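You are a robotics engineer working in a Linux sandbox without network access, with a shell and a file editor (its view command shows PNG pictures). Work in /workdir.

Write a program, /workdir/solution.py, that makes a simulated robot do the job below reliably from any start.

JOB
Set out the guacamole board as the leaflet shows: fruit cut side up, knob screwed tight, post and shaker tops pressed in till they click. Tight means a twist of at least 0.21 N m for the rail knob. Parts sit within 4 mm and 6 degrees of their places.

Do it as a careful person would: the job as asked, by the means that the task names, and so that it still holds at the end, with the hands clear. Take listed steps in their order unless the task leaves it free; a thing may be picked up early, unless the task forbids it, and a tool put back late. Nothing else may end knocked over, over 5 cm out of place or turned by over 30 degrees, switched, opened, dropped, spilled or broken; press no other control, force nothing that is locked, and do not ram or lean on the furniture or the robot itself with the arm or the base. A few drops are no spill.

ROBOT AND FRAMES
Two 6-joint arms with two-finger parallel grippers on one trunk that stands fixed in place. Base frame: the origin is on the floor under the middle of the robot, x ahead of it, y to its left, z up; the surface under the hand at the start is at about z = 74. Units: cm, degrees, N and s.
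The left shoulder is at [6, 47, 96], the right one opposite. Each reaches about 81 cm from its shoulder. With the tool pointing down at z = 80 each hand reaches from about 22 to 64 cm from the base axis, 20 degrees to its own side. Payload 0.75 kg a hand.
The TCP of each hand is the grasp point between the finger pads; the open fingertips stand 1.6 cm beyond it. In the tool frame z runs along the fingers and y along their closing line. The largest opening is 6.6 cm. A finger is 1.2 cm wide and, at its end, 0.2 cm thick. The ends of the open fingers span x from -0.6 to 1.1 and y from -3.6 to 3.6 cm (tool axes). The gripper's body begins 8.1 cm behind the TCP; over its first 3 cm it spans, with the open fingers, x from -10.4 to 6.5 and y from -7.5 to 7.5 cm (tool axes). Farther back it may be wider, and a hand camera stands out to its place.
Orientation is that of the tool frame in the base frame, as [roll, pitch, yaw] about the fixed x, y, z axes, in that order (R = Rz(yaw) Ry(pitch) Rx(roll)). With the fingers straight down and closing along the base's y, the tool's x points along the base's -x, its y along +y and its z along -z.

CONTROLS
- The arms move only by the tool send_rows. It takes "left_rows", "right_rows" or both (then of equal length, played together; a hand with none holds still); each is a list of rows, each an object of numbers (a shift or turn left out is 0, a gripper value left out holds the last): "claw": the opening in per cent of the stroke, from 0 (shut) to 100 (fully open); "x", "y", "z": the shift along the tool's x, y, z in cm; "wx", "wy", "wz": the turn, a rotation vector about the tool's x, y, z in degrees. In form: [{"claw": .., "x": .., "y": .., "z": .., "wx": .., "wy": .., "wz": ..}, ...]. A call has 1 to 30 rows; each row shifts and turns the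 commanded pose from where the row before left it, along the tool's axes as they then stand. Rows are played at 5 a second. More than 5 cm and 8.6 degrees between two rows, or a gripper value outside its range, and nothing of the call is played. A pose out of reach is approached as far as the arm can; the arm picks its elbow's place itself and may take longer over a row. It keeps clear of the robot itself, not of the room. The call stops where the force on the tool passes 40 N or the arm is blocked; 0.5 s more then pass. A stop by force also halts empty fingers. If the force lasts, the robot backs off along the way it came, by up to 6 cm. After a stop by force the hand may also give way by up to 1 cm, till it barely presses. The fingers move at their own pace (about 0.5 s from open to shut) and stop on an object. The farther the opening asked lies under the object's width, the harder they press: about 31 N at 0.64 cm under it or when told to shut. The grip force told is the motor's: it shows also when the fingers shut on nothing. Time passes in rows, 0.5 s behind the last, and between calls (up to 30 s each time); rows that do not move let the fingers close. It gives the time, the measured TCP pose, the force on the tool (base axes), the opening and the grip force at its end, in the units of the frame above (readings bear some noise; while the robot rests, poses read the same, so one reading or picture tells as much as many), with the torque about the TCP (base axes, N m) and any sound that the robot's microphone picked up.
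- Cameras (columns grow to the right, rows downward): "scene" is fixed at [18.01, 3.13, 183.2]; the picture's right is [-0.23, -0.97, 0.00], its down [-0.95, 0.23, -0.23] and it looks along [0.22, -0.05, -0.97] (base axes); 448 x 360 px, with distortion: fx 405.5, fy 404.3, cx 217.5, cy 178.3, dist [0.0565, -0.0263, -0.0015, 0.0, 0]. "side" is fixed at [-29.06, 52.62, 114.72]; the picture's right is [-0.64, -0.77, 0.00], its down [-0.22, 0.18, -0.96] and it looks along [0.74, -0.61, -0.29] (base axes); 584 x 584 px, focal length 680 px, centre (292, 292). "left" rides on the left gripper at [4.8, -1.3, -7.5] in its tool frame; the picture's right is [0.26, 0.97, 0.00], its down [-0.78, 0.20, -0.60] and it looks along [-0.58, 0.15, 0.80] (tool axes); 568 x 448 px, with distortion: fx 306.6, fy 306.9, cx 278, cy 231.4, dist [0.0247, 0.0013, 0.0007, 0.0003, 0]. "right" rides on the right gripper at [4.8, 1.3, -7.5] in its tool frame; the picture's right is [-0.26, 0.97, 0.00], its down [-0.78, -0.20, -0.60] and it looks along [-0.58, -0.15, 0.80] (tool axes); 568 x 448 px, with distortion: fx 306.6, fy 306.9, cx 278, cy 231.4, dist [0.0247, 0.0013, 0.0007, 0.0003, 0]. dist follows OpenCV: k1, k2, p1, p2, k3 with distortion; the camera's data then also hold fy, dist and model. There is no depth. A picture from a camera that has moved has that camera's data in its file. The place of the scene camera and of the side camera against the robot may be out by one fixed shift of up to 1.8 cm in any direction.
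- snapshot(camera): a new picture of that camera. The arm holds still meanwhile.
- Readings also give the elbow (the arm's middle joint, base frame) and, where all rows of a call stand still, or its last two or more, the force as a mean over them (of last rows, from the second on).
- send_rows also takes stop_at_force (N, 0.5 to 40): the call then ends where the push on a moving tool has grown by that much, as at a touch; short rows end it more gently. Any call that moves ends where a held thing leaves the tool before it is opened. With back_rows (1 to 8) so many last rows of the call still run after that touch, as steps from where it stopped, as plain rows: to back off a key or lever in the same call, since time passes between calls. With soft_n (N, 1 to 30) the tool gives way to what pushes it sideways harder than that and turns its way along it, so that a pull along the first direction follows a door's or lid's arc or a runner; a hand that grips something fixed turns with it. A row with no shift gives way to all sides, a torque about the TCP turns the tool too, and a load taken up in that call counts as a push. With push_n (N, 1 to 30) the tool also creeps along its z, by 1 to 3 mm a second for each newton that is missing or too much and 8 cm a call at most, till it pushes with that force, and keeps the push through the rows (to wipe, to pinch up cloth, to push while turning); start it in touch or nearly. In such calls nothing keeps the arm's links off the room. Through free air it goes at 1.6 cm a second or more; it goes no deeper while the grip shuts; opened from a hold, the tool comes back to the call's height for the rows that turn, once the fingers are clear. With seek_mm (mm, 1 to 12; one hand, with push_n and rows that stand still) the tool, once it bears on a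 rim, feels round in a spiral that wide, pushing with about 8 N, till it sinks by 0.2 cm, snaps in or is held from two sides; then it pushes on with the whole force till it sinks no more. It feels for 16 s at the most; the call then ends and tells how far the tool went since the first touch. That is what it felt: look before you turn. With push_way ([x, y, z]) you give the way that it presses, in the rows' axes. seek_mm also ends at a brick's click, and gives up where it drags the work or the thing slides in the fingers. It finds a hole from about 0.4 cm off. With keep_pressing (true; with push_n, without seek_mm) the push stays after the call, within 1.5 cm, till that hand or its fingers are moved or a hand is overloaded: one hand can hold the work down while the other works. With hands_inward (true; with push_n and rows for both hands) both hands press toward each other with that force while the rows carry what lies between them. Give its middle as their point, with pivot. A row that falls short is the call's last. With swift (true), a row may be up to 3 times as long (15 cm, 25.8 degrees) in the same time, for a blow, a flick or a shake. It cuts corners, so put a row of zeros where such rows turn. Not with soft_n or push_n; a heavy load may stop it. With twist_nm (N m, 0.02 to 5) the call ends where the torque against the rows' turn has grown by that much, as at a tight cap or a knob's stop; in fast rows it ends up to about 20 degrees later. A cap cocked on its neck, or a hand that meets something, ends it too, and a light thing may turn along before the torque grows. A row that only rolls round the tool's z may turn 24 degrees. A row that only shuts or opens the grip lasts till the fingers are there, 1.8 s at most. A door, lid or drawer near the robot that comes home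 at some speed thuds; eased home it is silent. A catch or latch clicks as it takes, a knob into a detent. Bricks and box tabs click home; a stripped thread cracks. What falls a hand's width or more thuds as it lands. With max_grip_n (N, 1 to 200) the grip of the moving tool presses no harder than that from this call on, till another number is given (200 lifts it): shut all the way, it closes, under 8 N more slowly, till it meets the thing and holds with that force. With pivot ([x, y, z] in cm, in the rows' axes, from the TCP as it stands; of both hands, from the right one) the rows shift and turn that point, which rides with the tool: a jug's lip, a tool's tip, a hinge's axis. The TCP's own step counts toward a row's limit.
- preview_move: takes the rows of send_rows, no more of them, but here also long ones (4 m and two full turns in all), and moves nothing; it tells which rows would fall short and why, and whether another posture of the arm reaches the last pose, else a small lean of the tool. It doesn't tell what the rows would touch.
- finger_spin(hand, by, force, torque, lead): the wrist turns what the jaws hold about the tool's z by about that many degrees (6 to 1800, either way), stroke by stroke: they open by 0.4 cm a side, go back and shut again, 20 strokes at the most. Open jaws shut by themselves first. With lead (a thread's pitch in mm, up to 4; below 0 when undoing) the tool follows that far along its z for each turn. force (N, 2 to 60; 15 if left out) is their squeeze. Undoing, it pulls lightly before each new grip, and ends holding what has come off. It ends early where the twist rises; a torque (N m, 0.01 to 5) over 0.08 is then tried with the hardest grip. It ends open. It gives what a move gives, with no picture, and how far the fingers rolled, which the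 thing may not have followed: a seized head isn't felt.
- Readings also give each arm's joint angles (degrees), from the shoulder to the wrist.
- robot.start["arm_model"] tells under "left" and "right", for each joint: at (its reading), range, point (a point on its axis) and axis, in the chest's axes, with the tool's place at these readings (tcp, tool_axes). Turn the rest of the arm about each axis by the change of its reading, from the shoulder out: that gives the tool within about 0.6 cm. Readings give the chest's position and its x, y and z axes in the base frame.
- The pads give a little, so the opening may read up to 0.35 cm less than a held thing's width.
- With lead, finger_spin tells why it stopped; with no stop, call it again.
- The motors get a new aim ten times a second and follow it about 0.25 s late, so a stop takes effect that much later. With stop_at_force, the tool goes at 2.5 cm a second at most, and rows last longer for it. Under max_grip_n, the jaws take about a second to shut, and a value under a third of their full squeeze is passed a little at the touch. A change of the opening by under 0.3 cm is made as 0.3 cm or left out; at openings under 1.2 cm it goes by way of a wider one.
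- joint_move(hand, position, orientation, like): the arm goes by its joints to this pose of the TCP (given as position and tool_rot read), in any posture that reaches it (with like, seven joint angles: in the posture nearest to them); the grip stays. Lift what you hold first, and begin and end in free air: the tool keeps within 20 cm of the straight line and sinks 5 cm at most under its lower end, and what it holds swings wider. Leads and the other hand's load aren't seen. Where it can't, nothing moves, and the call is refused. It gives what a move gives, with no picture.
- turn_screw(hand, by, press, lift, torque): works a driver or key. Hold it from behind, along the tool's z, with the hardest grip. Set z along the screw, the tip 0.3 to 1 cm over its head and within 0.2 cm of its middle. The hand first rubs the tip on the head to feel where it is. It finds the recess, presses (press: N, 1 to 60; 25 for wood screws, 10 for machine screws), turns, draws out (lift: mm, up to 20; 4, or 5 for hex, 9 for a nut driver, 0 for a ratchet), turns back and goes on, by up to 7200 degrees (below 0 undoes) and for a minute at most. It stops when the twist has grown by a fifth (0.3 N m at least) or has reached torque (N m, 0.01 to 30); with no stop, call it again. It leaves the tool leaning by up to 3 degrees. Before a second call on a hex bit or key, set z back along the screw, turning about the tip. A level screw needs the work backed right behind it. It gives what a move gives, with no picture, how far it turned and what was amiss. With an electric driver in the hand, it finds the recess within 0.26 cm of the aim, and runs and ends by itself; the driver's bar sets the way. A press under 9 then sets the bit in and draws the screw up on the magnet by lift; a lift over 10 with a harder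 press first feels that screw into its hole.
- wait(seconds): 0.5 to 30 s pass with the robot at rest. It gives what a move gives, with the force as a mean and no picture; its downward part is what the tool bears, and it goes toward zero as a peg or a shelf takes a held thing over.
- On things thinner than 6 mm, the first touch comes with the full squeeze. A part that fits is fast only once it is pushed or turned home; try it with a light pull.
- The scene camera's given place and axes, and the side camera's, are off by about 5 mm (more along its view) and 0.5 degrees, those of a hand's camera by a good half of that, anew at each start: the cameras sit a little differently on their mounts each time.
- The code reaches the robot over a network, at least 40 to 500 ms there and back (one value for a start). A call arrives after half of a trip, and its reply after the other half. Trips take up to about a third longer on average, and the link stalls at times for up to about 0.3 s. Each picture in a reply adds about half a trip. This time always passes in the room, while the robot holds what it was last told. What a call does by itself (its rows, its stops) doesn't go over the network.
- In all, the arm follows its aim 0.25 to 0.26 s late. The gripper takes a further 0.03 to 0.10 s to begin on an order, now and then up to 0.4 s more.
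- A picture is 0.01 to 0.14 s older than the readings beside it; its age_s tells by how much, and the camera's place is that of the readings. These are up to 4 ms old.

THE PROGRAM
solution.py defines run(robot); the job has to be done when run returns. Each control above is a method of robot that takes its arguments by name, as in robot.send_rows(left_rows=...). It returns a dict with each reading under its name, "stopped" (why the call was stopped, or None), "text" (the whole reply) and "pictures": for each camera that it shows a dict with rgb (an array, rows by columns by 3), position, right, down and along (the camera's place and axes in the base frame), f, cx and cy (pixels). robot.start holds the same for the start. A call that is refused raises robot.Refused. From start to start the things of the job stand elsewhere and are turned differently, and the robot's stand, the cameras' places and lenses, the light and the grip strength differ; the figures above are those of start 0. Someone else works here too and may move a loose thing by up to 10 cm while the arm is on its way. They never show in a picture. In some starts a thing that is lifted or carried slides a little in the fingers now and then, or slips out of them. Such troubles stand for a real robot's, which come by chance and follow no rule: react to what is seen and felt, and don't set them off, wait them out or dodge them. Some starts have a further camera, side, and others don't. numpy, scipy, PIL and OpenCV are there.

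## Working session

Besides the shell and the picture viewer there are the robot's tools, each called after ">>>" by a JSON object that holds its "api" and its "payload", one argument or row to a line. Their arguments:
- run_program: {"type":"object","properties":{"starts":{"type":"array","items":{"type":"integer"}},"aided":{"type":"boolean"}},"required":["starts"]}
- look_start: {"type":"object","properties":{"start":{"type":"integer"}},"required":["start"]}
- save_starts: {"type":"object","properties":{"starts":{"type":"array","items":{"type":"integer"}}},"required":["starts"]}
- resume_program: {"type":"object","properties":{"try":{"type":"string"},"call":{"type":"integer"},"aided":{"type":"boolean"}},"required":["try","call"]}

Start 0 reads:
time: 0.0
left_position: [27.97, 7.45, 104.88]
left_tool_rot: [178.9, -0.7, 179.8]
left_contact_force: [0.5, -0.5, -0.1]
left_torque: [0.0, -0.02, 0.01]
left_width: 6.59
left_grip_force: 0.1
left_joint angles: [60.9, 19.9, 0.0, 65.0, 0.1, 96.4, 60.7]
left_elbow: [13.69, 33.21, 122.19]
right_position: [42.56, -31.27, 98.96]
right_tool_rot: [-179.6, -1.1, -179.8]
right_contact_force: [-0.5, -0.1, 0.1]
right_torque: [0.0, 0.01, 0.01]
right_width: 6.59
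right_grip_force: 0.1
right_joint angles: [23.3, 9.4, 0.0, 91.6, 0.0, 80.3, 23.0]
right_elbow: [15.89, -42.8, 124.58]
chest position: [0.02, 0.01, 96.0]
chest axes: [[1.0, 0.0, 0.0], [0.0, 1.0, 0.0], [0.0, 0.0, 1.0]]
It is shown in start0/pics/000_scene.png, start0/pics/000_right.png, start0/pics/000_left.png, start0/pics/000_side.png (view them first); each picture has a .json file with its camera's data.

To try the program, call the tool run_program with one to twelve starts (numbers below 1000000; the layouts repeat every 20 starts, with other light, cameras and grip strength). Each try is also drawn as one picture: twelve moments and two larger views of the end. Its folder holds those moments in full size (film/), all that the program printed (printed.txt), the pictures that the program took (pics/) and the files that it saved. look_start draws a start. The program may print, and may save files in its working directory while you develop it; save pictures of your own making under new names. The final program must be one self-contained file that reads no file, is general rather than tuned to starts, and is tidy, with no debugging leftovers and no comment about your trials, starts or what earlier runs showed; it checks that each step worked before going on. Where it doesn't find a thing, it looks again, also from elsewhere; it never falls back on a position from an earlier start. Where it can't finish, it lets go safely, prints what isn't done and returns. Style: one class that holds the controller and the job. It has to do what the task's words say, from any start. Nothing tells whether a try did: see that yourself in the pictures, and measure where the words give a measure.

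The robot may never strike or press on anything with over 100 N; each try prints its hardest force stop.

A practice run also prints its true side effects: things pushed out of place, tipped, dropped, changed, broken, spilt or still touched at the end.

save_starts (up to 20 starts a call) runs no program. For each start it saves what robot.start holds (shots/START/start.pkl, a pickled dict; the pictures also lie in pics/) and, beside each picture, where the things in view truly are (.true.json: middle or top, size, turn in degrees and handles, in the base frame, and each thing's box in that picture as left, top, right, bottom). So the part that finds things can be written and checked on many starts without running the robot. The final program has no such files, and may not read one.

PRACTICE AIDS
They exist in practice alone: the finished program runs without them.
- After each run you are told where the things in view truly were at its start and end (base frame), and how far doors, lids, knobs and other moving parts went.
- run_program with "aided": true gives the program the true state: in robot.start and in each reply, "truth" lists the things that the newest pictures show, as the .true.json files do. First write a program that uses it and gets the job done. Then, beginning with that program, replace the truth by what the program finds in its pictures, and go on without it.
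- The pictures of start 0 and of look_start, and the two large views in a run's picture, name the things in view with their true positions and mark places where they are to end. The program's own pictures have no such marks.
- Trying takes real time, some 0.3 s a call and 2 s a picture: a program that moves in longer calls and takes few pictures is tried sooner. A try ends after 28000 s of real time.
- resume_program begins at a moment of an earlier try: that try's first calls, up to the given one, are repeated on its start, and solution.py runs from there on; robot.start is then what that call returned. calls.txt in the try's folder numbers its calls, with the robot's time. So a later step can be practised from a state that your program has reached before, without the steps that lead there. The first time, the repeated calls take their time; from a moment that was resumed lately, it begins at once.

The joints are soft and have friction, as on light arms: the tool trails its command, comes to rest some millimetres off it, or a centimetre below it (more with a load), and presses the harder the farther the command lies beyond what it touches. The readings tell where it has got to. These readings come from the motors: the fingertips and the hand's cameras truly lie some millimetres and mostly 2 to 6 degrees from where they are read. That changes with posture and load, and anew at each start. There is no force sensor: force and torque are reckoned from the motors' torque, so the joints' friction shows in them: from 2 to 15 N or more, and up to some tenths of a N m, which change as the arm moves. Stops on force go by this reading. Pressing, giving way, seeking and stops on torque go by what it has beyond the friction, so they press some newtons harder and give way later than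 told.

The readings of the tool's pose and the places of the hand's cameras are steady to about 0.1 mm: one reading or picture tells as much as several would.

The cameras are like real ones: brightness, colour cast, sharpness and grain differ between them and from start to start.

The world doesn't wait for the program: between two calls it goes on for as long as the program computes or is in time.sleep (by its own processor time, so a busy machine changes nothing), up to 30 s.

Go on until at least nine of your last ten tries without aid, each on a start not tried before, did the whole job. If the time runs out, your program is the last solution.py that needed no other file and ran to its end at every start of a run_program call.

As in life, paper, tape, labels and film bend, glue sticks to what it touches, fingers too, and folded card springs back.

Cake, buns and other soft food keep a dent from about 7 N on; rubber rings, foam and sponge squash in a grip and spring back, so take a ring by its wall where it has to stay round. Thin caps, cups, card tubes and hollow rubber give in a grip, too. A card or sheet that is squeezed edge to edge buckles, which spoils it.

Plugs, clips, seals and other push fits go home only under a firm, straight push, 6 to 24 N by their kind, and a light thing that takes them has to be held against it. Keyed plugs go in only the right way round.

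```bash
cd /workdir; ls -laR . | head -100; for f in start0/pics/*.json; do echo $f; cat $f; echo; done
```

```text
.:
total 16
drwxr-xr-x  4 agent agent 4096 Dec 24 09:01 .
drwxr-xr-x 22 root  root  4096 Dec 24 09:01 ..
drwxr-xr-x  2 agent agent 4096 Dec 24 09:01 pics
drwxr-xr-x  3 agent agent 4096 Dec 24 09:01 start0

./pics:
total 8
drwxr-xr-x 2 agent agent 4096 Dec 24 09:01 .
drwxr-xr-x 4 agent agent 4096 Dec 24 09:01 ..

./start0:
total 12
drwxr-xr-x 3 agent agent 4096 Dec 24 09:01 .
drwxr-xr-x 4 agent agent 4096 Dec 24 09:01 ..
drwxr-xr-x 2 agent agent 4096 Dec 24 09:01 pics

./start0/pics:
total 1496
drwxr-xr-x 2 agent agent   4096 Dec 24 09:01 .
drwxr-xr-x 3 agent agent   4096 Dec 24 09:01 ..
-rw-r--r-- 1 agent agent    272 Jan  1  1970 000_left.json
-rw-r--r-- 1 agent agent 403116 Jan  1  1970 000_left.png
-rw-r--r-- 1 agent agent    275 Jan  1  1970 000_right.json
-rw-r--r-- 1 agent agent 316564 Jan  1  1970 000_right.png
-rw-r--r-- 1 agent agent    271 Jan  1  1970 000_scene.json
-rw-r--r-- 1 agent agent 225889 Jan  1  1970 000_scene.png
-rw-r--r-- 1 agent agent    198 Jan  1  1970 000_side.json
-rw-r--r-- 1 agent agent 552677 Jan  1  1970 000_side.png
start0/pics/000_left.json
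{"position": [23.29, 6.01, 112.36], "right": [-0.2528, 0.9673, 0.0206], "down": [0.7824, 0.1919, 0.5925], "along": [0.5692, 0.1658, -0.8053], "f": 306.6, "cx": 278.0, "cy": 231.4, "fy": 306.9, "dist": [0.0247, 0.0013, 0.0007, 0.0003, 0], "model": "radial", "age_s": 0.038}
start0/pics/000_right.json
{"position": [37.87, -29.98, 106.55], "right": [0.2514, 0.9678, -0.0131], "down": [0.7872, -0.1967, 0.5845], "along": [0.563, -0.1573, -0.8113], "f": 306.6, "cx": 278.0, "cy": 231.4, "fy": 306.9, "dist": [0.0247, 0.0013, 0.0007, 0.0003, 0], "model": "radial", "age_s": 0.032}
start0/pics/000_scene.json
{"position": [18.01, 3.13, 183.2], "right": [-0.2342, -0.9722, 0.0], "down": [-0.9471, 0.2281, -0.2257], "along": [0.2194, -0.0528, -0.9742], "f": 405.5, "cx": 217.5, "cy": 178.3, "fy": 404.3, "dist": [0.0565, -0.0263, -0.0015, 0.0, 0], "model": "radial", "age_s": 0.051}
start0/pics/000_side.json
{"position": [-29.06, 52.62, 114.72], "right": [-0.6375, -0.7704, 0.0], "down": [-0.2205, 0.1825, -0.9582], "along": [0.7382, -0.6108, -0.2862], "f": 680.3, "cx": 292.0, "cy": 292.0, "age_s": 0.068}
```

View /workdir/start0/pics/000_scene.png

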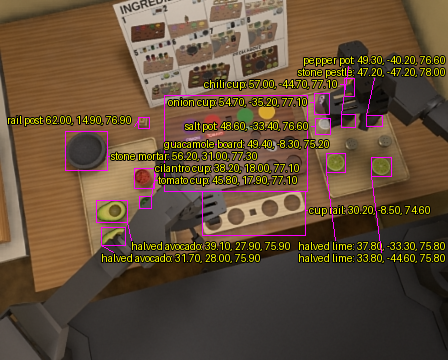

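View /workdir/start0/pics/000_right.png

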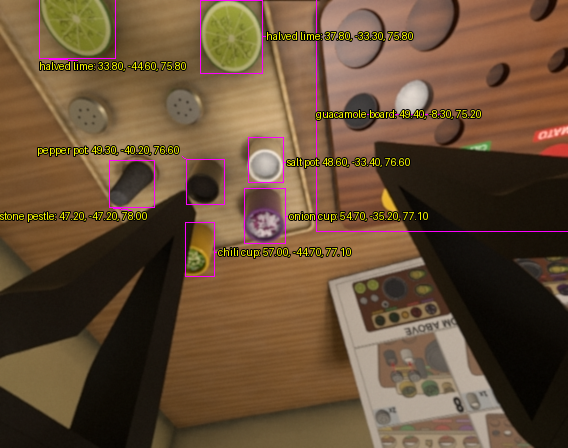

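View /workdir/start0/pics/000_left.png

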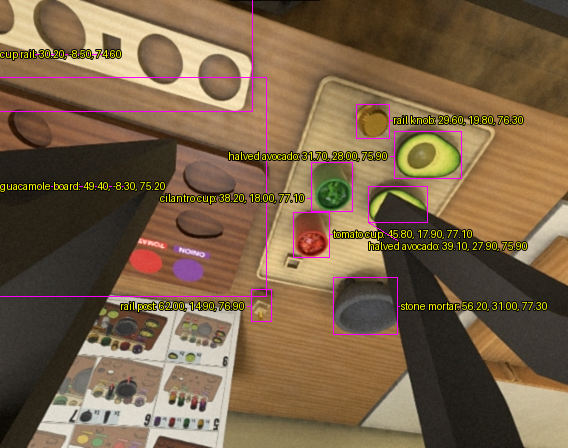

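View /workdir/start0/pics/000_side.png

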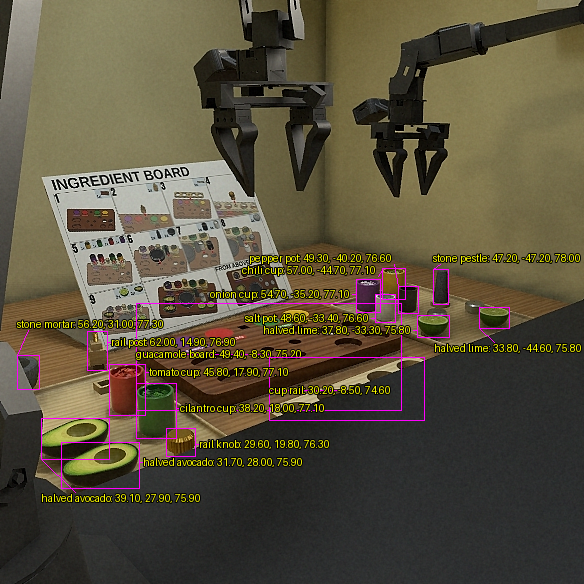

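>>> {"api": "save_starts", "payload": {
  "starts": [0,1,2,3,4,5,6,7,8,9,10,11,12,13,14,15,16,17,18,19]
}}

```text
shots/0: start.pkl, pics/000_scene.true.json, pics/000_right.true.json, pics/000_left.true.json, pics/000_side.true.json
shots/1: start.pkl, pics/000_scene.true.json, pics/000_right.true.json, pics/000_left.true.json, pics/000_side.true.json
shots/2: start.pkl, pics/000_scene.true.json, pics/000_right.true.json, pics/000_left.true.json, pics/000_side.true.json
shots/3: start.pkl, pics/000_scene.true.json, pics/000_right.true.json, pics/000_left.true.json, pics/000_side.true.json
shots/4: start.pkl, pics/000_scene.true.json, pics/000_right.true.json, pics/000_left.true.json, pics/000_side.true.json
shots/5: start.pkl, pics/000_scene.true.json, pics/000_right.true.json, pics/000_left.true.json, pics/000_side.true.json
shots/6: start.pkl, pics/000_scene.true.json, pics/000_right.true.json, pics/000_left.true.json, pics/000_side.true.json
shots/7: start.pkl, pics/000_scene.true.json, pics/000_right.true.json, pics/000_left.true.json, pics/000_side.true.json
shots/8: start.pkl, pics/000_scene.true.json, pics/000_right.true.json, pics/000_left.true.json, pics/000_side.true.json
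shots/9: start.pkl, pics/000_scene.true.json, pics/000_right.true.json, pics/000_left.true.json, pics/000_side.true.json
shots/10: start.pkl, pics/000_scene.true.json, pics/000_right.true.json, pics/000_left.true.json, pics/000_side.true.json
shots/11: start.pkl, pics/000_scene.true.json, pics/000_right.true.json, pics/000_left.true.json, pics/000_side.true.json
shots/12: start.pkl, pics/000_scene.true.json, pics/000_right.true.json, pics/000_left.true.json, pics/000_side.true.json
shots/13: start.pkl, pics/000_scene.true.json, pics/000_right.true.json, pics/000_left.true.json, pics/000_side.true.json
shots/14: start.pkl, pics/000_scene.true.json, pics/000_right.true.json, pics/000_left.true.json, pics/000_side.true.json
shots/15: start.pkl, pics/000_scene.true.json, pics/000_right.true.json, pics/000_left.true.json, pics/000_side.true.json
shots/16: start.pkl, pics/000_scene.true.json, pics/000_right.true.json, pics/000_left.true.json, pics/000_side.true.json
shots/17: start.pkl, pics/000_scene.true.json, pics/000_right.true.json, pics/000_left.true.json, pics/000_side.true.json
shots/18: start.pkl, pics/000_scene.true.json, pics/000_right.true.json, pics/000_left.true.json, pics/000_side.true.json
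shots/19: start.pkl, pics/000_scene.true.json, pics/000_right.true.json, pics/000_left.true.json, pics/000_side.true.json
```

```bash
cd /workdir; nproc; free -g; python3 -c "
import sys; print(sys.version)
import numpy, scipy, cv2, PIL; print(numpy.__version__, scipy.__version__, cv2.__version__, PIL.__version__)"; pip list 2>/dev/null
```

```text
2
               total        used        free      shared  buff/cache   available
Mem:               3           0           3           0           0           3
Swap:              0           0           0
3.13.15 (main, Aug  5 2026, 12:25:43) [GCC 15.3.0]
2.3.5 1.16.1 4.12.0 12.3.0
```

```bash
cd /workdir; ls -R shots/0; cat shots/0/pics/000_scene.true.json; echo; cat shots/0/pics/000_left.true.json; echo; cat shots/0/pics/000_right.true.json; python3 -c "
import pickle
d=pickle.load(open('shots/0/start.pkl','rb'))
for k,v in d.items():
    if k=='pictures':
        for c,p in v.items(): print(c,{a:(b.shape if a=='rgb' else b) for a,b in p.items()})
    else: print(k,repr(v))
"
```

```text
shots/0:
pics
start.pkl

shots/0/pics:
000_left.json
000_left.png
000_left.true.json
000_right.json
000_right.png
000_right.true.json
000_scene.json
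000_scene.png
000_scene.true.json
000_side.json
000_side.png
000_side.true.json
{"time_s": 0.0, "things": [{"name": "guacamole board", "centre": [49.4, -8.3, 75.2], "size": [36.0, 23.0, 2.4], "yaw": -92.0, "tilt": 0, "foot_top_z": [74.0, 76.3], "box": [164, 95, 307, 191]}, {"name": "cup rail", "centre": [30.2, -8.5, 74.6], "size": [28.0, 5.8, 1.2], "yaw": -90.0, "tilt": 0, "foot_top_z": [74.0, 75.2], "box": [202, 191, 305, 235]}, {"name": "onion cup", "centre": [54.7, -35.2, 77.1], "size": [4.3, 4.3, 5.2], "yaw": -90.0, "tilt": 0, "foot_top_z": [74.5, 79.7], "box": [314, 93, 329, 114]}, {"name": "tomato cup", "centre": [45.8, 17.9, 77.1], "size": [4.3, 4.3, 5.2], "yaw": -90.0, "tilt": 0, "foot_top_z": [74.5, 79.7], "box": [134, 168, 154, 188]}, {"name": "cilantro cup", "centre": [38.2, 18.0, 77.1], "size": [4.3, 4.3, 5.2], "yaw": -90.0, "tilt": 0, "foot_top_z": [74.5, 79.7], "box": [139, 196, 151, 208]}, {"name": "chili cup", "centre": [57.0, -44.7, 77.1], "size": [4.3, 4.3, 5.2], "yaw": -139.0, "tilt": 0, "foot_top_z": [74.5, 79.7], "box": [344, 78, 354, 96]}, {"name": "stone mortar", "centre": [56.2, 31.0, 77.3], "size": [10.4, 10.4, 5.8], "yaw": -145.0, "tilt": 6, "foot_top_z": [73.6, 81.0], "box": [65, 131, 107, 170]}, {"name": "stone pestle", "centre": [47.2, -47.2, 78.0], "size": [2.7, 2.7, 7.0], "yaw": -90.0, "tilt": 0, "foot_top_z": [74.5, 81.5], "box": [366, 115, 382, 126]}, {"name": "halved avocado", "centre": [39.1, 27.9, 75.9], "size": [7.9, 5.5, 2.7], "yaw": 90.0, "tilt": 0, "foot_top_z": [74.5, 77.2], "box": [96, 200, 127, 222]}, {"name": "halved lime", "centre": [37.8, -33.3, 75.8], "size": [5.1, 5.1, 2.7], "yaw": 3.0, "tilt": 0, "foot_top_z": [74.5, 77.2], "box": [326, 153, 345, 172]}, {"name": "halved avocado", "centre": [31.7, 28.0, 75.9], "size": [7.9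, 5.5, 2.7], "yaw": 90.0, "tilt": 0, "foot_top_z": [74.5, 77.2], "box": [101, 227, 125, 245]}, {"name": "halved lime", "centre": [33.8, -44.6, 75.8], "size": [5.1, 5.1, 2.7], "yaw": -90.0, "tilt": 0, "foot_top_z": [74.5, 77.2], "box": [371, 157, 391, 176]}, {"name": "salt pot", "centre": [48.6, -33.4, 76.6], "size": [3.3, 3.3, 4.2], "yaw": 65.0, "tilt": 0, "foot_top_z": [74.5, 78.7], "box": [315, 118, 330, 134]}, {"name": "pepper pot", "centre": [49.3, -40.2, 76.6], "size": [3.3, 3.3, 4.2], "yaw": 6.0, "tilt": 0, "foot_top_z": [74.5, 78.7], "box": [341, 114, 355, 127]}, {"name": "rail post", "centre": [62.0, 14.9, 76.9], "size": [2.4, 2.4, 5.7], "yaw": 73.0, "tilt": 0, "foot_top_z": [74.0, 79.7], "box": [138, 117, 149, 128]}, {"name": "rail knob", "centre": [29.6, 19.8, 76.3], "size": [2.9, 2.9, 3.7], "yaw": -124.0, "tilt": 0, "foot_top_z": [74.5, 78.2]}]}
{"time_s": 0.0, "things": [{"name": "guacamole board", "centre": [49.4, -8.3, 75.2], "size": [36.0, 23.0, 2.4], "yaw": -92.0, "tilt": 0, "foot_top_z": [74.0, 76.3], "box": [-20, 77, 266, 296]}, {"name": "cup rail", "centre": [30.2, -8.5, 74.6], "size": [28.0, 5.8, 1.2], "yaw": -90.0, "tilt": 0, "foot_top_z": [74.0, 75.2], "box": [-23, -5, 252, 111]}, {"name": "onion cup", "centre": [54.7, -35.2, 77.1], "size": [4.3, 4.3, 5.2], "yaw": -90.0, "tilt": 0, "foot_top_z": [74.5, 79.7]}, {"name": "tomato cup", "centre": [45.8, 17.9, 77.1], "size": [4.3, 4.3, 5.2], "yaw": -90.0, "tilt": 0, "foot_top_z": [74.5, 79.7], "box": [293, 212, 329, 257]}, {"name": "cilantro cup", "centre": [38.2, 18.0, 77.1], "size": [4.3, 4.3, 5.2], "yaw": -90.0, "tilt": 0, "foot_top_z": [74.5, 79.7], "box": [311, 162, 352, 211]}, {"name": "chili cup", "centre": [57.0, -44.7, 77.1], "size": [4.3, 4.3, 5.2], "yaw": -139.0, "tilt": 0, "foot_top_z": [74.5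, 79.7]}, {"name": "stone mortar", "centre": [56.2, 31.0, 77.3], "size": [10.4, 10.4, 5.8], "yaw": -145.0, "tilt": 6, "foot_top_z": [73.6, 81.0], "box": [333, 277, 397, 334]}, {"name": "stone pestle", "centre": [47.2, -47.2, 78.0], "size": [2.7, 2.7, 7.0], "yaw": -90.0, "tilt": 0, "foot_top_z": [74.5, 81.5]}, {"name": "halved avocado", "centre": [39.1, 27.9, 75.9], "size": [7.9, 5.5, 2.7], "yaw": 90.0, "tilt": 0, "foot_top_z": [74.5, 77.2], "box": [368, 186, 427, 222]}, {"name": "halved lime", "centre": [37.8, -33.3, 75.8], "size": [5.1, 5.1, 2.7], "yaw": 3.0, "tilt": 0, "foot_top_z": [74.5, 77.2]}, {"name": "halved avocado", "centre": [31.7, 28.0, 75.9], "size": [7.9, 5.5, 2.7], "yaw": 90.0, "tilt": 0, "foot_top_z": [74.5, 77.2], "box": [394, 131, 461, 178]}, {"name": "halved lime", "centre": [33.8, -44.6, 75.8], "size": [5.1, 5.1, 2.7], "yaw": -90.0, "tilt": 0, "foot_top_z": [74.5, 77.2]}, {"name": "salt pot", "centre": [48.6, -33.4, 76.6], "size": [3.3, 3.3, 4.2], "yaw": 65.0, "tilt": 0, "foot_top_z": [74.5, 78.7]}, {"name": "pepper pot", "centre": [49.3, -40.2, 76.6], "size": [3.3, 3.3, 4.2], "yaw": 6.0, "tilt": 0, "foot_top_z": [74.5, 78.7]}, {"name": "rail post", "centre": [62.0, 14.9, 76.9], "size": [2.4, 2.4, 5.7], "yaw": 73.0, "tilt": 0, "foot_top_z": [74.0, 79.7], "box": [251, 289, 271, 321]}, {"name": "rail knob", "centre": [29.6, 19.8, 76.3], "size": [2.9, 2.9, 3.7], "yaw": -124.0, "tilt": 0, "foot_top_z": [74.5, 78.2], "box": [356, 104, 389, 138]}]}
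{"time_s": 0.0, "things": [{"name": "guacamole board", "centre": [49.4, -8.3, 75.2], "size": [36.0, 23.0, 2.4], "yaw": -92.0, "tilt": 0, "foot_top_z": [74.0, 76.3], "box": [316, -5, 579, 231]}, {"name": "cup rail", "centre": [30.2, -8.5, 74.6], "size": [28.0, 5.8, 1.2], "yaw": -90.0, "tilt": 0, "foot_top_z": [74.0, 75.2]}, {"name": "onion cup", "centre": [54.7, -35.2, 77.1], "size": [4.3, 4.3, 5.2], "yaw": -90.0, "tilt": 0, "foot_top_z": [74.5, 79.7], "box": [244, 188, 285, 243]}, {"name": "tomato cup", "centre": [45.8, 17.9, 77.1], "size": [4.3, 4.3, 5.2], "yaw": -90.0, "tilt": 0, "foot_top_z": [74.5, 79.7]}, {"name": "cilantro cup", "centre": [38.2, 18.0, 77.1], "size": [4.3, 4.3, 5.2], "yaw": -90.0, "tilt": 0, "foot_top_z": [74.5, 79.7]}, {"name": "chili cup", "centre": [57.0, -44.7, 77.1], "size": [4.3, 4.3, 5.2], "yaw": -139.0, "tilt": 0, "foot_top_z": [74.5, 79.7], "box": [185, 222, 214, 276]}, {"name": "stone mortar", "centre": [56.2, 31.0, 77.3], "size": [10.4, 10.4, 5.8], "yaw": -145.0, "tilt": 6, "foot_top_z": [73.6, 81.0]}, {"name": "stone pestle", "centre": [47.2, -47.2, 78.0], "size": [2.7, 2.7, 7.0], "yaw": -90.0, "tilt": 0, "foot_top_z": [74.5, 81.5], "box": [109, 160, 154, 207]}, {"name": "halved avocado", "centre": [39.1, 27.9, 75.9], "size": [7.9, 5.5, 2.7], "yaw": 90.0, "tilt": 0, "foot_top_z": [74.5, 77.2]}, {"name": "halved lime", "centre": [37.8, -33.3, 75.8], "size": [5.1, 5.1, 2.7], "yaw": 3.0, "tilt": 0, "foot_top_z": [74.5, 77.2], "box": [200, 0, 262, 73]}, {"name": "halved avocado", "centre": [31.7, 28.0, 75.9], "size": [7.9, 5.5, 2.7], "yaw": 90.0, "tilt": 0, "foot_top_z": [74.5, 77.2]}, {"name": "halved lime", "centre": [33.8, -44.6, 75.8], "size": [5.1, 5.1, 2.7], "yaw": -90.0, "tilt": 0, "foot_top_z": [74.5, 77.2], "box": [39, -3, 115, 58]},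 {"name": "salt pot", "centre": [48.6, -33.4, 76.6], "size": [3.3, 3.3, 4.2], "yaw": 65.0, "tilt": 0, "foot_top_z": [74.5, 78.7], "box": [248, 137, 283, 182]}, {"name": "pepper pot", "centre": [49.3, -40.2, 76.6], "size": [3.3, 3.3, 4.2], "yaw": 6.0, "tilt": 0, "foot_top_z": [74.5, 78.7], "box": [186, 159, 224, 204]}, {"name": "rail post", "centre": [62.0, 14.9, 76.9], "size": [2.4, 2.4, 5.7], "yaw": 73.0, "tilt": 0, "foot_top_z": [74.0, 79.7]}, {"name": "rail knob", "centre": [29.6, 19.8, 76.3], "size": [2.9, 2.9, 3.7], "yaw": -124.0, "tilt": 0, "foot_top_z": [74.5, 78.2]}]}stopped None
text 'time: 0.0\nleft_position: [27.97, 7.45, 104.88]\nleft_tool_rot: [178.9, -0.7, 179.8]\nleft_contact_force: [0.5, -0.5, -0.1]\nleft_torque: [0.0, -0.02, 0.01]\nleft_width: 6.59\nleft_grip_force: 0.1\nleft_joint angles: [60.9, 19.9, 0.0, 65.0, 0.1, 96.4, 60.7]\nleft_elbow: [13.69, 33.21, 122.19]\nright_position: [42.56, -31.27, 98.96]\nright_tool_rot: [-179.6, -1.1, -179.8]\nright_contact_force: [-0.5, -0.1, 0.1]\nright_torque: [0.0, 0.01, 0.01]\nright_width: 6.59\nright_grip_force: 0.1\nright_joint angles: [23.3, 9.4, 0.0, 91.6, 0.0, 80.3, 23.0]\nright_elbow: [15.89, -42.8, 124.58]\nchest position: [0.02, 0.01, 96.0]\nchest axes: [[1.0, 0.0, 0.0], [0.0, 1.0, 0.0], [0.0, 0.0, 1.0]]'
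time 0.0
left_position [27.97, 7.45, 104.88]
left_tool_rot [178.9, -0.7, 179.8]
left_contact_force [0.5, -0.5, -0.1]
left_torque [0.0, -0.02, 0.01]
left_width 6.59
left_grip_force 0.1
left_joint angles [60.9, 19.9, 0.0, 65.0, 0.1, 96.4, 60.7]
left_elbow [13.69, 33.21, 122.19]
right_position [42.56, -31.27, 98.96]
right_tool_rot [-179.6, -1.1, -179.8]
right_contact_force [-0.5, -0.1, 0.1]
right_torque [0.0, 0.01, 0.01]
right_width 6.59
right_grip_force 0.1
right_joint angles [23.3, 9.4, 0.0, 91.6, 0.0, 80.3, 23.0]
right_elbow [15.89, -42.8, 124.58]
chest position [0.02, 0.01, 96.0]
chest axes [[1.0, 0.0, 0.0], [0.0, 1.0, 0.0], [0.0, 0.0, 1.0]]
scene {'position': array([ 18.01,   3.13, 183.2 ]), 'right': array([-0.2342, -0.9722,  0.    ]), 'down': array([-0.9471,  0.2281, -0.2257]), 'along': array([ 0.2194, -0.0528, -0.9742]), 'f': 405.5, 'cx': 217.5, 'cy': 178.3, 'fy': 404.3, 'dist': array([ 0.0565, -0.0263, -0.0015,  0.    ,  0.    ]), 'model': 'radial', 'age_s': 0.051, 'rgb': (360, 448, 3)}
right {'position': array([ 37.87, -29.98, 106.55]), 'right': array([ 0.2514,  0.9678, -0.0131]), 'down': array([ 0.7872, -0.1967,  0.5845]), 'along': array([ 0.563 , -0.1573, -0.8113]), 'f': 306.6, 'cx': 278.0, 'cy': 231.4, 'fy': 306.9, 'dist': array([0.0247, 0.0013, 0.0007, 0.0003, 0.    ]), 'model': 'radial', 'age_s': 0.032, 'rgb': (448, 568, 3)}
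left {'position': array([ 23.29,   6.01, 112.36]), 'right': array([-0.2528,  0.9673,  0.0206]), 'down': array([0.7824, 0.1919, 0.5925]), 'along': array([ 0.5692,  0.1658, -0.8053]), 'f': 306.6, 'cx': 278.0, 'cy': 231.4, 'fy': 306.9, 'dist': array([0.0247, 0.0013, 0.0007, 0.0003, 0.    ]), 'model': 'radial', 'age_s': 0.038, 'rgb': (448, 568, 3)}
side {'position': array([-29.06,  52.62, 114.72]), 'right': array([-0.6375, -0.7704,  0.    ]), 'down': array([-0.2205,  0.1825, -0.9582]), 'along': array([ 0.7382, -0.6108, -0.2862]), 'f': 680.3, 'cx': 292.0, 'cy': 292.0, 'age_s': 0.068, 'rgb': (584, 584, 3)}
arm_model {'left': {'at': [60.94, 19.91, 0.0, 64.98, 0.07, 96.42, 60.66], 'range': [[-175.0, 175.0], [-104.0, 70.0], [0.0, 0.0], [2.0, 178.0], [-175.0, 175.0], [-105.0, 126.0], [-175.0, 175.0]], 'point': [[6.0, 47.0, -4.8], [6.0, 47.0, 0.0], [6.0, 47.0, 0.0], [13.68, 33.18, 26.18], [23.36, 15.77, 27.96], [28.2, 7.06, 28.85], [28.07, 7.26, 18.38]], 'axis': [[0.0, 0.0, -1.0], [0.8741, 0.4858, 0.0], [0.0, 0.0, 0.0], [0.8741, 0.4858, 0.0], [-0.4838, 0.8706, -0.0891], [0.8741, 0.4857, -0.0011], [0.0121, -0.0194, 0.9997]], 'slides': [False, False, False, False, False, False, False], 'tcp': [27.96, 7.45, 8.88], 'tool_axes': [[-0.9999, 0.0041, 0.0114], [0.0043, 0.9998, 0.0194], [-0.0113, 0.0194, -0.9997]]}, 'right': {'at': [23.27, 9.36, 0.0, 91.58, 0.03, 80.27, 23.01], 'range': [[-175.0, 175.0], [-104.0, 70.0], [0.0, 0.0], [2.0, 178.0], [-175.0, 175.0], [-105.0, 126.0], [-175.0, 175.0]], 'point': [[6.0, -47.0, -4.81], [6.0, -47.0, 0.0], [6.0, -47.0, 0.0], [15.88, -42.75, 28.63], [33.92, -34.99, 24.83], [42.94, -31.12, 22.93], [42.73, -31.2, 12.46]], 'axis': [[0.0, 0.0, 1.0], [-0.395, 0.9187, 0.0], [0.0, 0.0, 0.0], [-0.395, 0.9187, 0.0], [0.902, 0.3878, -0.1899], [-0.3949, 0.9187, 0.0005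], [-0.0197, -0.0079, -0.9998]], 'slides': [False, False, False, False, False, False, False], 'tcp': [42.56, -31.27, 2.96], 'tool_axes': [[-0.9998, -0.0036, 0.0189], [-0.0037, 1.0, -0.0078], [-0.0189, -0.0079, -0.9998]]}}
```

```bash
cd /workdir; mkdir -p tmp; cat > tmp/m1.py <<'E'
import pickle, numpy as np, cv2, json
from PIL import Image
ims=[]
for s in range(20):
    d=pickle.load(open(f'shots/{s}/start.pkl','rb'))
    print(s,{c:(p['rgb'].shape[:2],p['f']) for c,p in d['pictures'].items()}, d['chest position'], d['pictures']['scene']['position'], d['pictures'].get('side',{}).get('position'), d['left_position'],d['right_position'], d['arm_model']['left']['point'][1])
    im=d['pictures']['scene']['rgb']
    ims.append(cv2.resize(im,(672,540),interpolation=cv2.INTER_CUBIC))
for k in range(0,20,6):
    g=ims[k:k+6]
    while len(g)<6: g.append(g[0]*0)
    Image.fromarray(np.vstack([np.hstack(g[:3]),np.hstack(g[3:])])).save(f'tmp/sc{k}.png')
E
python3 tmp/m1.py
```

```text
0 {'scene': ((360, 448), 405.5), 'right': ((448, 568), 306.6), 'left': ((448, 568), 306.6), 'side': ((584, 584), 680.3)} [0.02, 0.01, 96.0] [ 18.01   3.13 183.2 ] [-29.06  52.62 114.72] [27.97, 7.45, 104.88] [42.56, -31.27, 98.96] [6.0, 47.0, 0.0]
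1 {'scene': ((360, 448), 345.1), 'right': ((448, 568), 306.6), 'left': ((448, 568), 306.6), 'side': ((584, 584), 697.5)} [-0.01, -0.01, 96.0] [ 59.3  -17.14 182.07] [4.0000e-02 9.3900e+00 2.1549e+02] [32.24, 14.51, 106.05] [36.4, -20.47, 103.95] [6.0, 47.0, 0.0]
2 {'scene': ((360, 448), 380.6), 'right': ((448, 568), 306.6), 'left': ((448, 568), 306.6), 'side': ((584, 584), 802.3)} [0.01, -0.0, 96.01] [ 83.2   -7.32 178.9 ] [ 22.5  114.82 143.05] [32.48, 13.84, 101.05] [36.76, -19.73, 102.48] [6.0, 47.0, 0.0]
3 {'scene': ((360, 448), 337.6), 'right': ((448, 568), 306.6), 'left': ((448, 568), 306.6), 'side': ((584, 584), 802.3)} [0.01, 0.0, 96.0] [ 64.02 -16.5  177.6 ] [-55.86 120.35 136.97] [33.38, 11.78, 103.16] [36.03, -21.09, 99.93] [6.0, 47.0, 0.0]
4 {'scene': ((360, 448), 392.7), 'right': ((448, 568), 306.6), 'left': ((448, 568), 306.6), 'side': ((584, 584), 566.0)} [-0.0, 0.0, 95.99] [ 56.77   1.76 186.07] [ 19.93  85.29 120.54] [28.38, 5.38, 104.62] [36.94, -19.31, 97.88] [6.0, 47.0, 0.0]
5 {'scene': ((360, 448), 331.4), 'right': ((448, 568), 306.6), 'left': ((448, 568), 306.6), 'side': ((584, 584), 615.1)} [-0.0, 0.01, 96.02] [ 50.5   22.78 179.4 ] [ 12.24  79.81 105.97] [34.27, 8.37, 101.69] [34.03, -24.23, 107.11] [6.0, 47.0, 0.0]
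6 {'scene': ((360, 448), 392.7), 'right': ((448, 568), 306.6), 'left': ((448, 568), 306.6), 'side': ((584, 584), 802.3)} [-0.01, 0.01, 95.99] [ 28.41   4.42 184.38] [-48.65 127.72 146.66] [33.67, 10.56, 99.75] [32.48, -13.74, 103.62] [6.0, 47.0, 0.0]
7 {'scene': ((360, 448), 483.7), 'right': ((448, 568), 306.6), 'left': ((448, 568), 306.6), 'side': ((584, 584), 579.8)} [0.0, -0.0, 96.01] [ 12.27  -3.21 215.75] [ 26.51  88.81 108.73] [32.06, 14.9, 100.21] [26.51, -11.46, 106.36] [6.0, 47.0, 0.0]
8 {'scene': ((360, 448), 378.9), 'right': ((448, 568), 306.6), 'left': ((448, 568), 306.6), 'side': ((584, 584), 619.3)} [-0.01, -0.01, 96.01] [ 61.47 -32.03 176.08] [ 14.28  72.78 124.08] [27.79, 8.11, 105.26] [37.0, -19.38, 99.35] [6.0, 47.0, 0.0]
9 {'scene': ((360, 448), 387.3), 'right': ((448, 568), 306.6), 'left': ((448, 568), 306.6), 'side': ((584, 584), 802.3)} [0.01, 0.02, 95.99] [ 60.21 -10.11 186.07] [-29.83 118.37 187.86] [33.41, 11.7, 104.92] [31.09, -16.82, 105.99] [6.0, 47.0, 0.0]
10 {'scene': ((360, 448), 317.5), 'right': ((448, 568), 306.6), 'left': ((448, 568), 306.6), 'side': ((584, 584), 802.3)} [0.0, -0.02, 96.0] [ 46.95   6.53 179.67] [  2.73 102.46 118.29] [28.73, 2.71, 104.22] [42.75, -37.07, 104.56] [6.0, 47.0, 0.0]
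11 {'scene': ((360, 448), 314.9), 'right': ((448, 568), 306.6), 'left': ((448, 568), 306.6), 'side': ((584, 584), 588.5)} [-0.0, 0.01, 95.99] [ 49.75 -12.37 184.94] [ 24.9   85.02 119.97] [33.74, 10.37, 99.03] [34.16, -24.19, 105.55] [6.0, 47.0, 0.0]
12 {'scene': ((360, 448), 483.7), 'right': ((448, 568), 306.6), 'left': ((448, 568), 306.6), 'side': ((584, 584), 802.3)} [0.01, 0.01, 95.98] [ 89.15   9.9  208.6 ] [ -0.6  113.74 127.28] [33.32, 12.02, 104.95] [37.84, -17.56, 98.25] [6.0, 47.0, 0.0]
13 {'scene': ((360, 448), 356.1), 'right': ((448, 568), 306.6), 'left': ((448, 568), 306.6), 'side': ((584, 584), 558.4)} [-0.02, -0.01, 95.99] [ 24.87 -23.62 179.84] [-30.58  44.43 110.85] [33.24, 11.99, 105.06] [36.42, -20.47, 104.01] [6.0, 47.0, 0.0]
14 {'scene': ((360, 448), 362.7), 'right': ((448, 568), 306.6), 'left': ((448, 568), 306.6), 'side': ((584, 584), 542.6)} [0.01, -0.01, 95.99] [ 28.22 -26.77 176.47] [ 90.58  60.91 125.08] [33.75, 10.45, 104.16] [36.15, -20.83, 98.72] [6.0, 47.0, 0.0]
15 {'scene': ((360, 448), 356.6), 'right': ((448, 568), 306.6), 'left': ((448, 568), 306.6), 'side': ((584, 584), 613.2)} [0.01, 0.02, 96.0] [ 60.65 -11.26 182.86] [  7.22  74.2  123.12] [27.97, 7.4, 106.9] [34.37, -23.71, 102.5] [6.0, 47.0, 0.0]
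16 {'scene': ((360, 448), 344.5), 'right': ((448, 568), 306.6), 'left': ((448, 568), 306.6), 'side': ((584, 584), 593.5)} [0.02, 0.01, 96.0] [ 77.5  -16.48 176.68] [ 18.25  73.93 127.13] [34.5, 7.48, 101.96] [35.14, -22.63, 107.34] [6.0, 47.0, 0.0]
17 {'scene': ((360, 448), 483.7), 'right': ((448, 568), 306.6), 'left': ((448, 568), 306.6), 'side': ((584, 584), 603.0)} [0.03, -0.01, 96.0] [ 74.31  14.08 208.31] [ 16.47  76.64 105.07] [34.54, 6.98, 100.05] [33.65, -24.8, 101.8] [6.0, 47.0, 0.0]
18 {'scene': ((360, 448), 333.1), 'right': ((448, 568), 306.6), 'left': ((448, 568), 306.6), 'side': ((584, 584), 802.3)} [0.0, 0.02, 96.0] [ 53.7  -10.16 180.27] [-38.1  121.67 153.13] [27.77, 8.09, 105.61] [35.42, -26.93, 97.85] [6.0, 47.0, 0.0]
19 {'scene': ((360, 448), 389.9), 'right': ((448, 568), 306.6), 'left': ((448, 568), 306.6), 'side': ((584, 584), 576.2)} [0.02, -0.01, 96.03] [ 66.07  -9.57 184.61] [ 10.1   78.01 112.79] [34.76, 6.12, 98.23] [42.28, -22.35, 97.88] [6.0, 47.0, 0.0]
```

View /workdir/tmp/sc0.png

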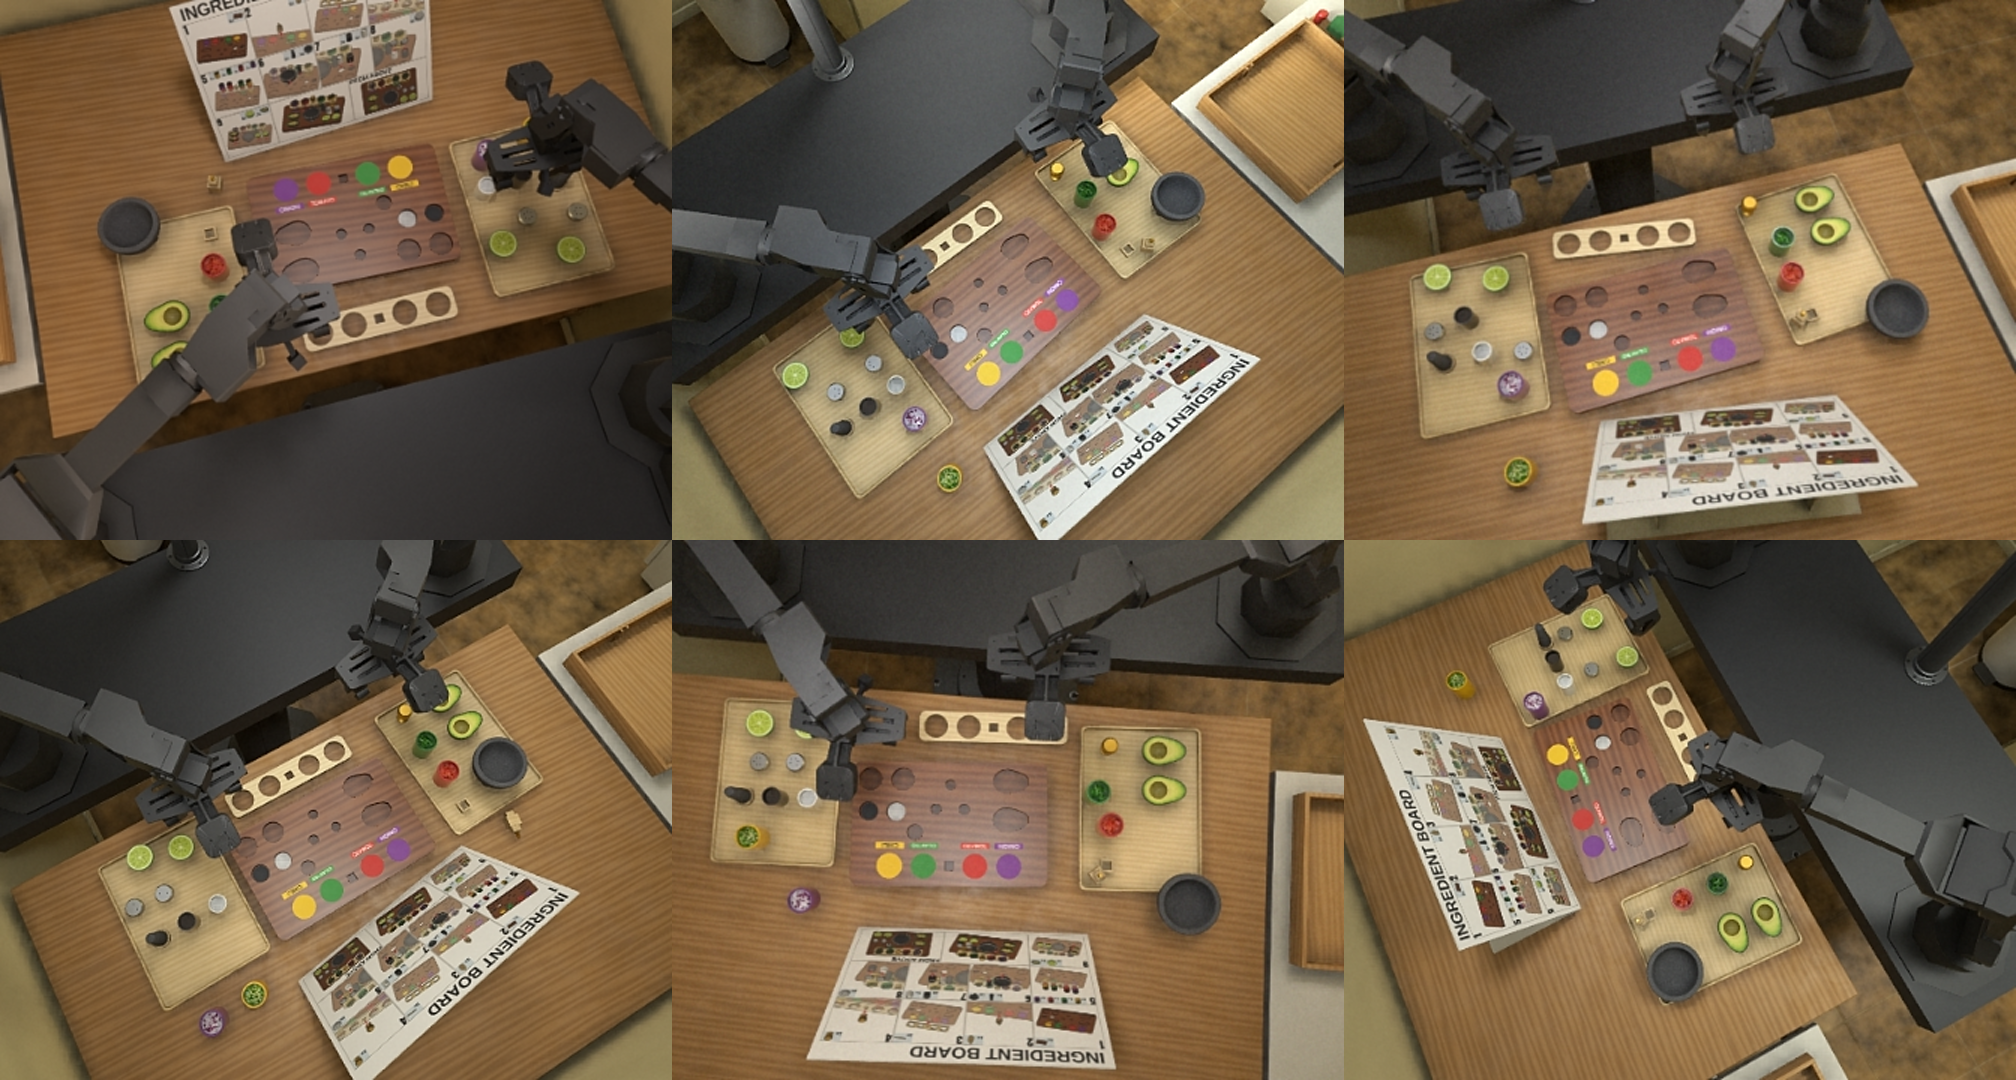

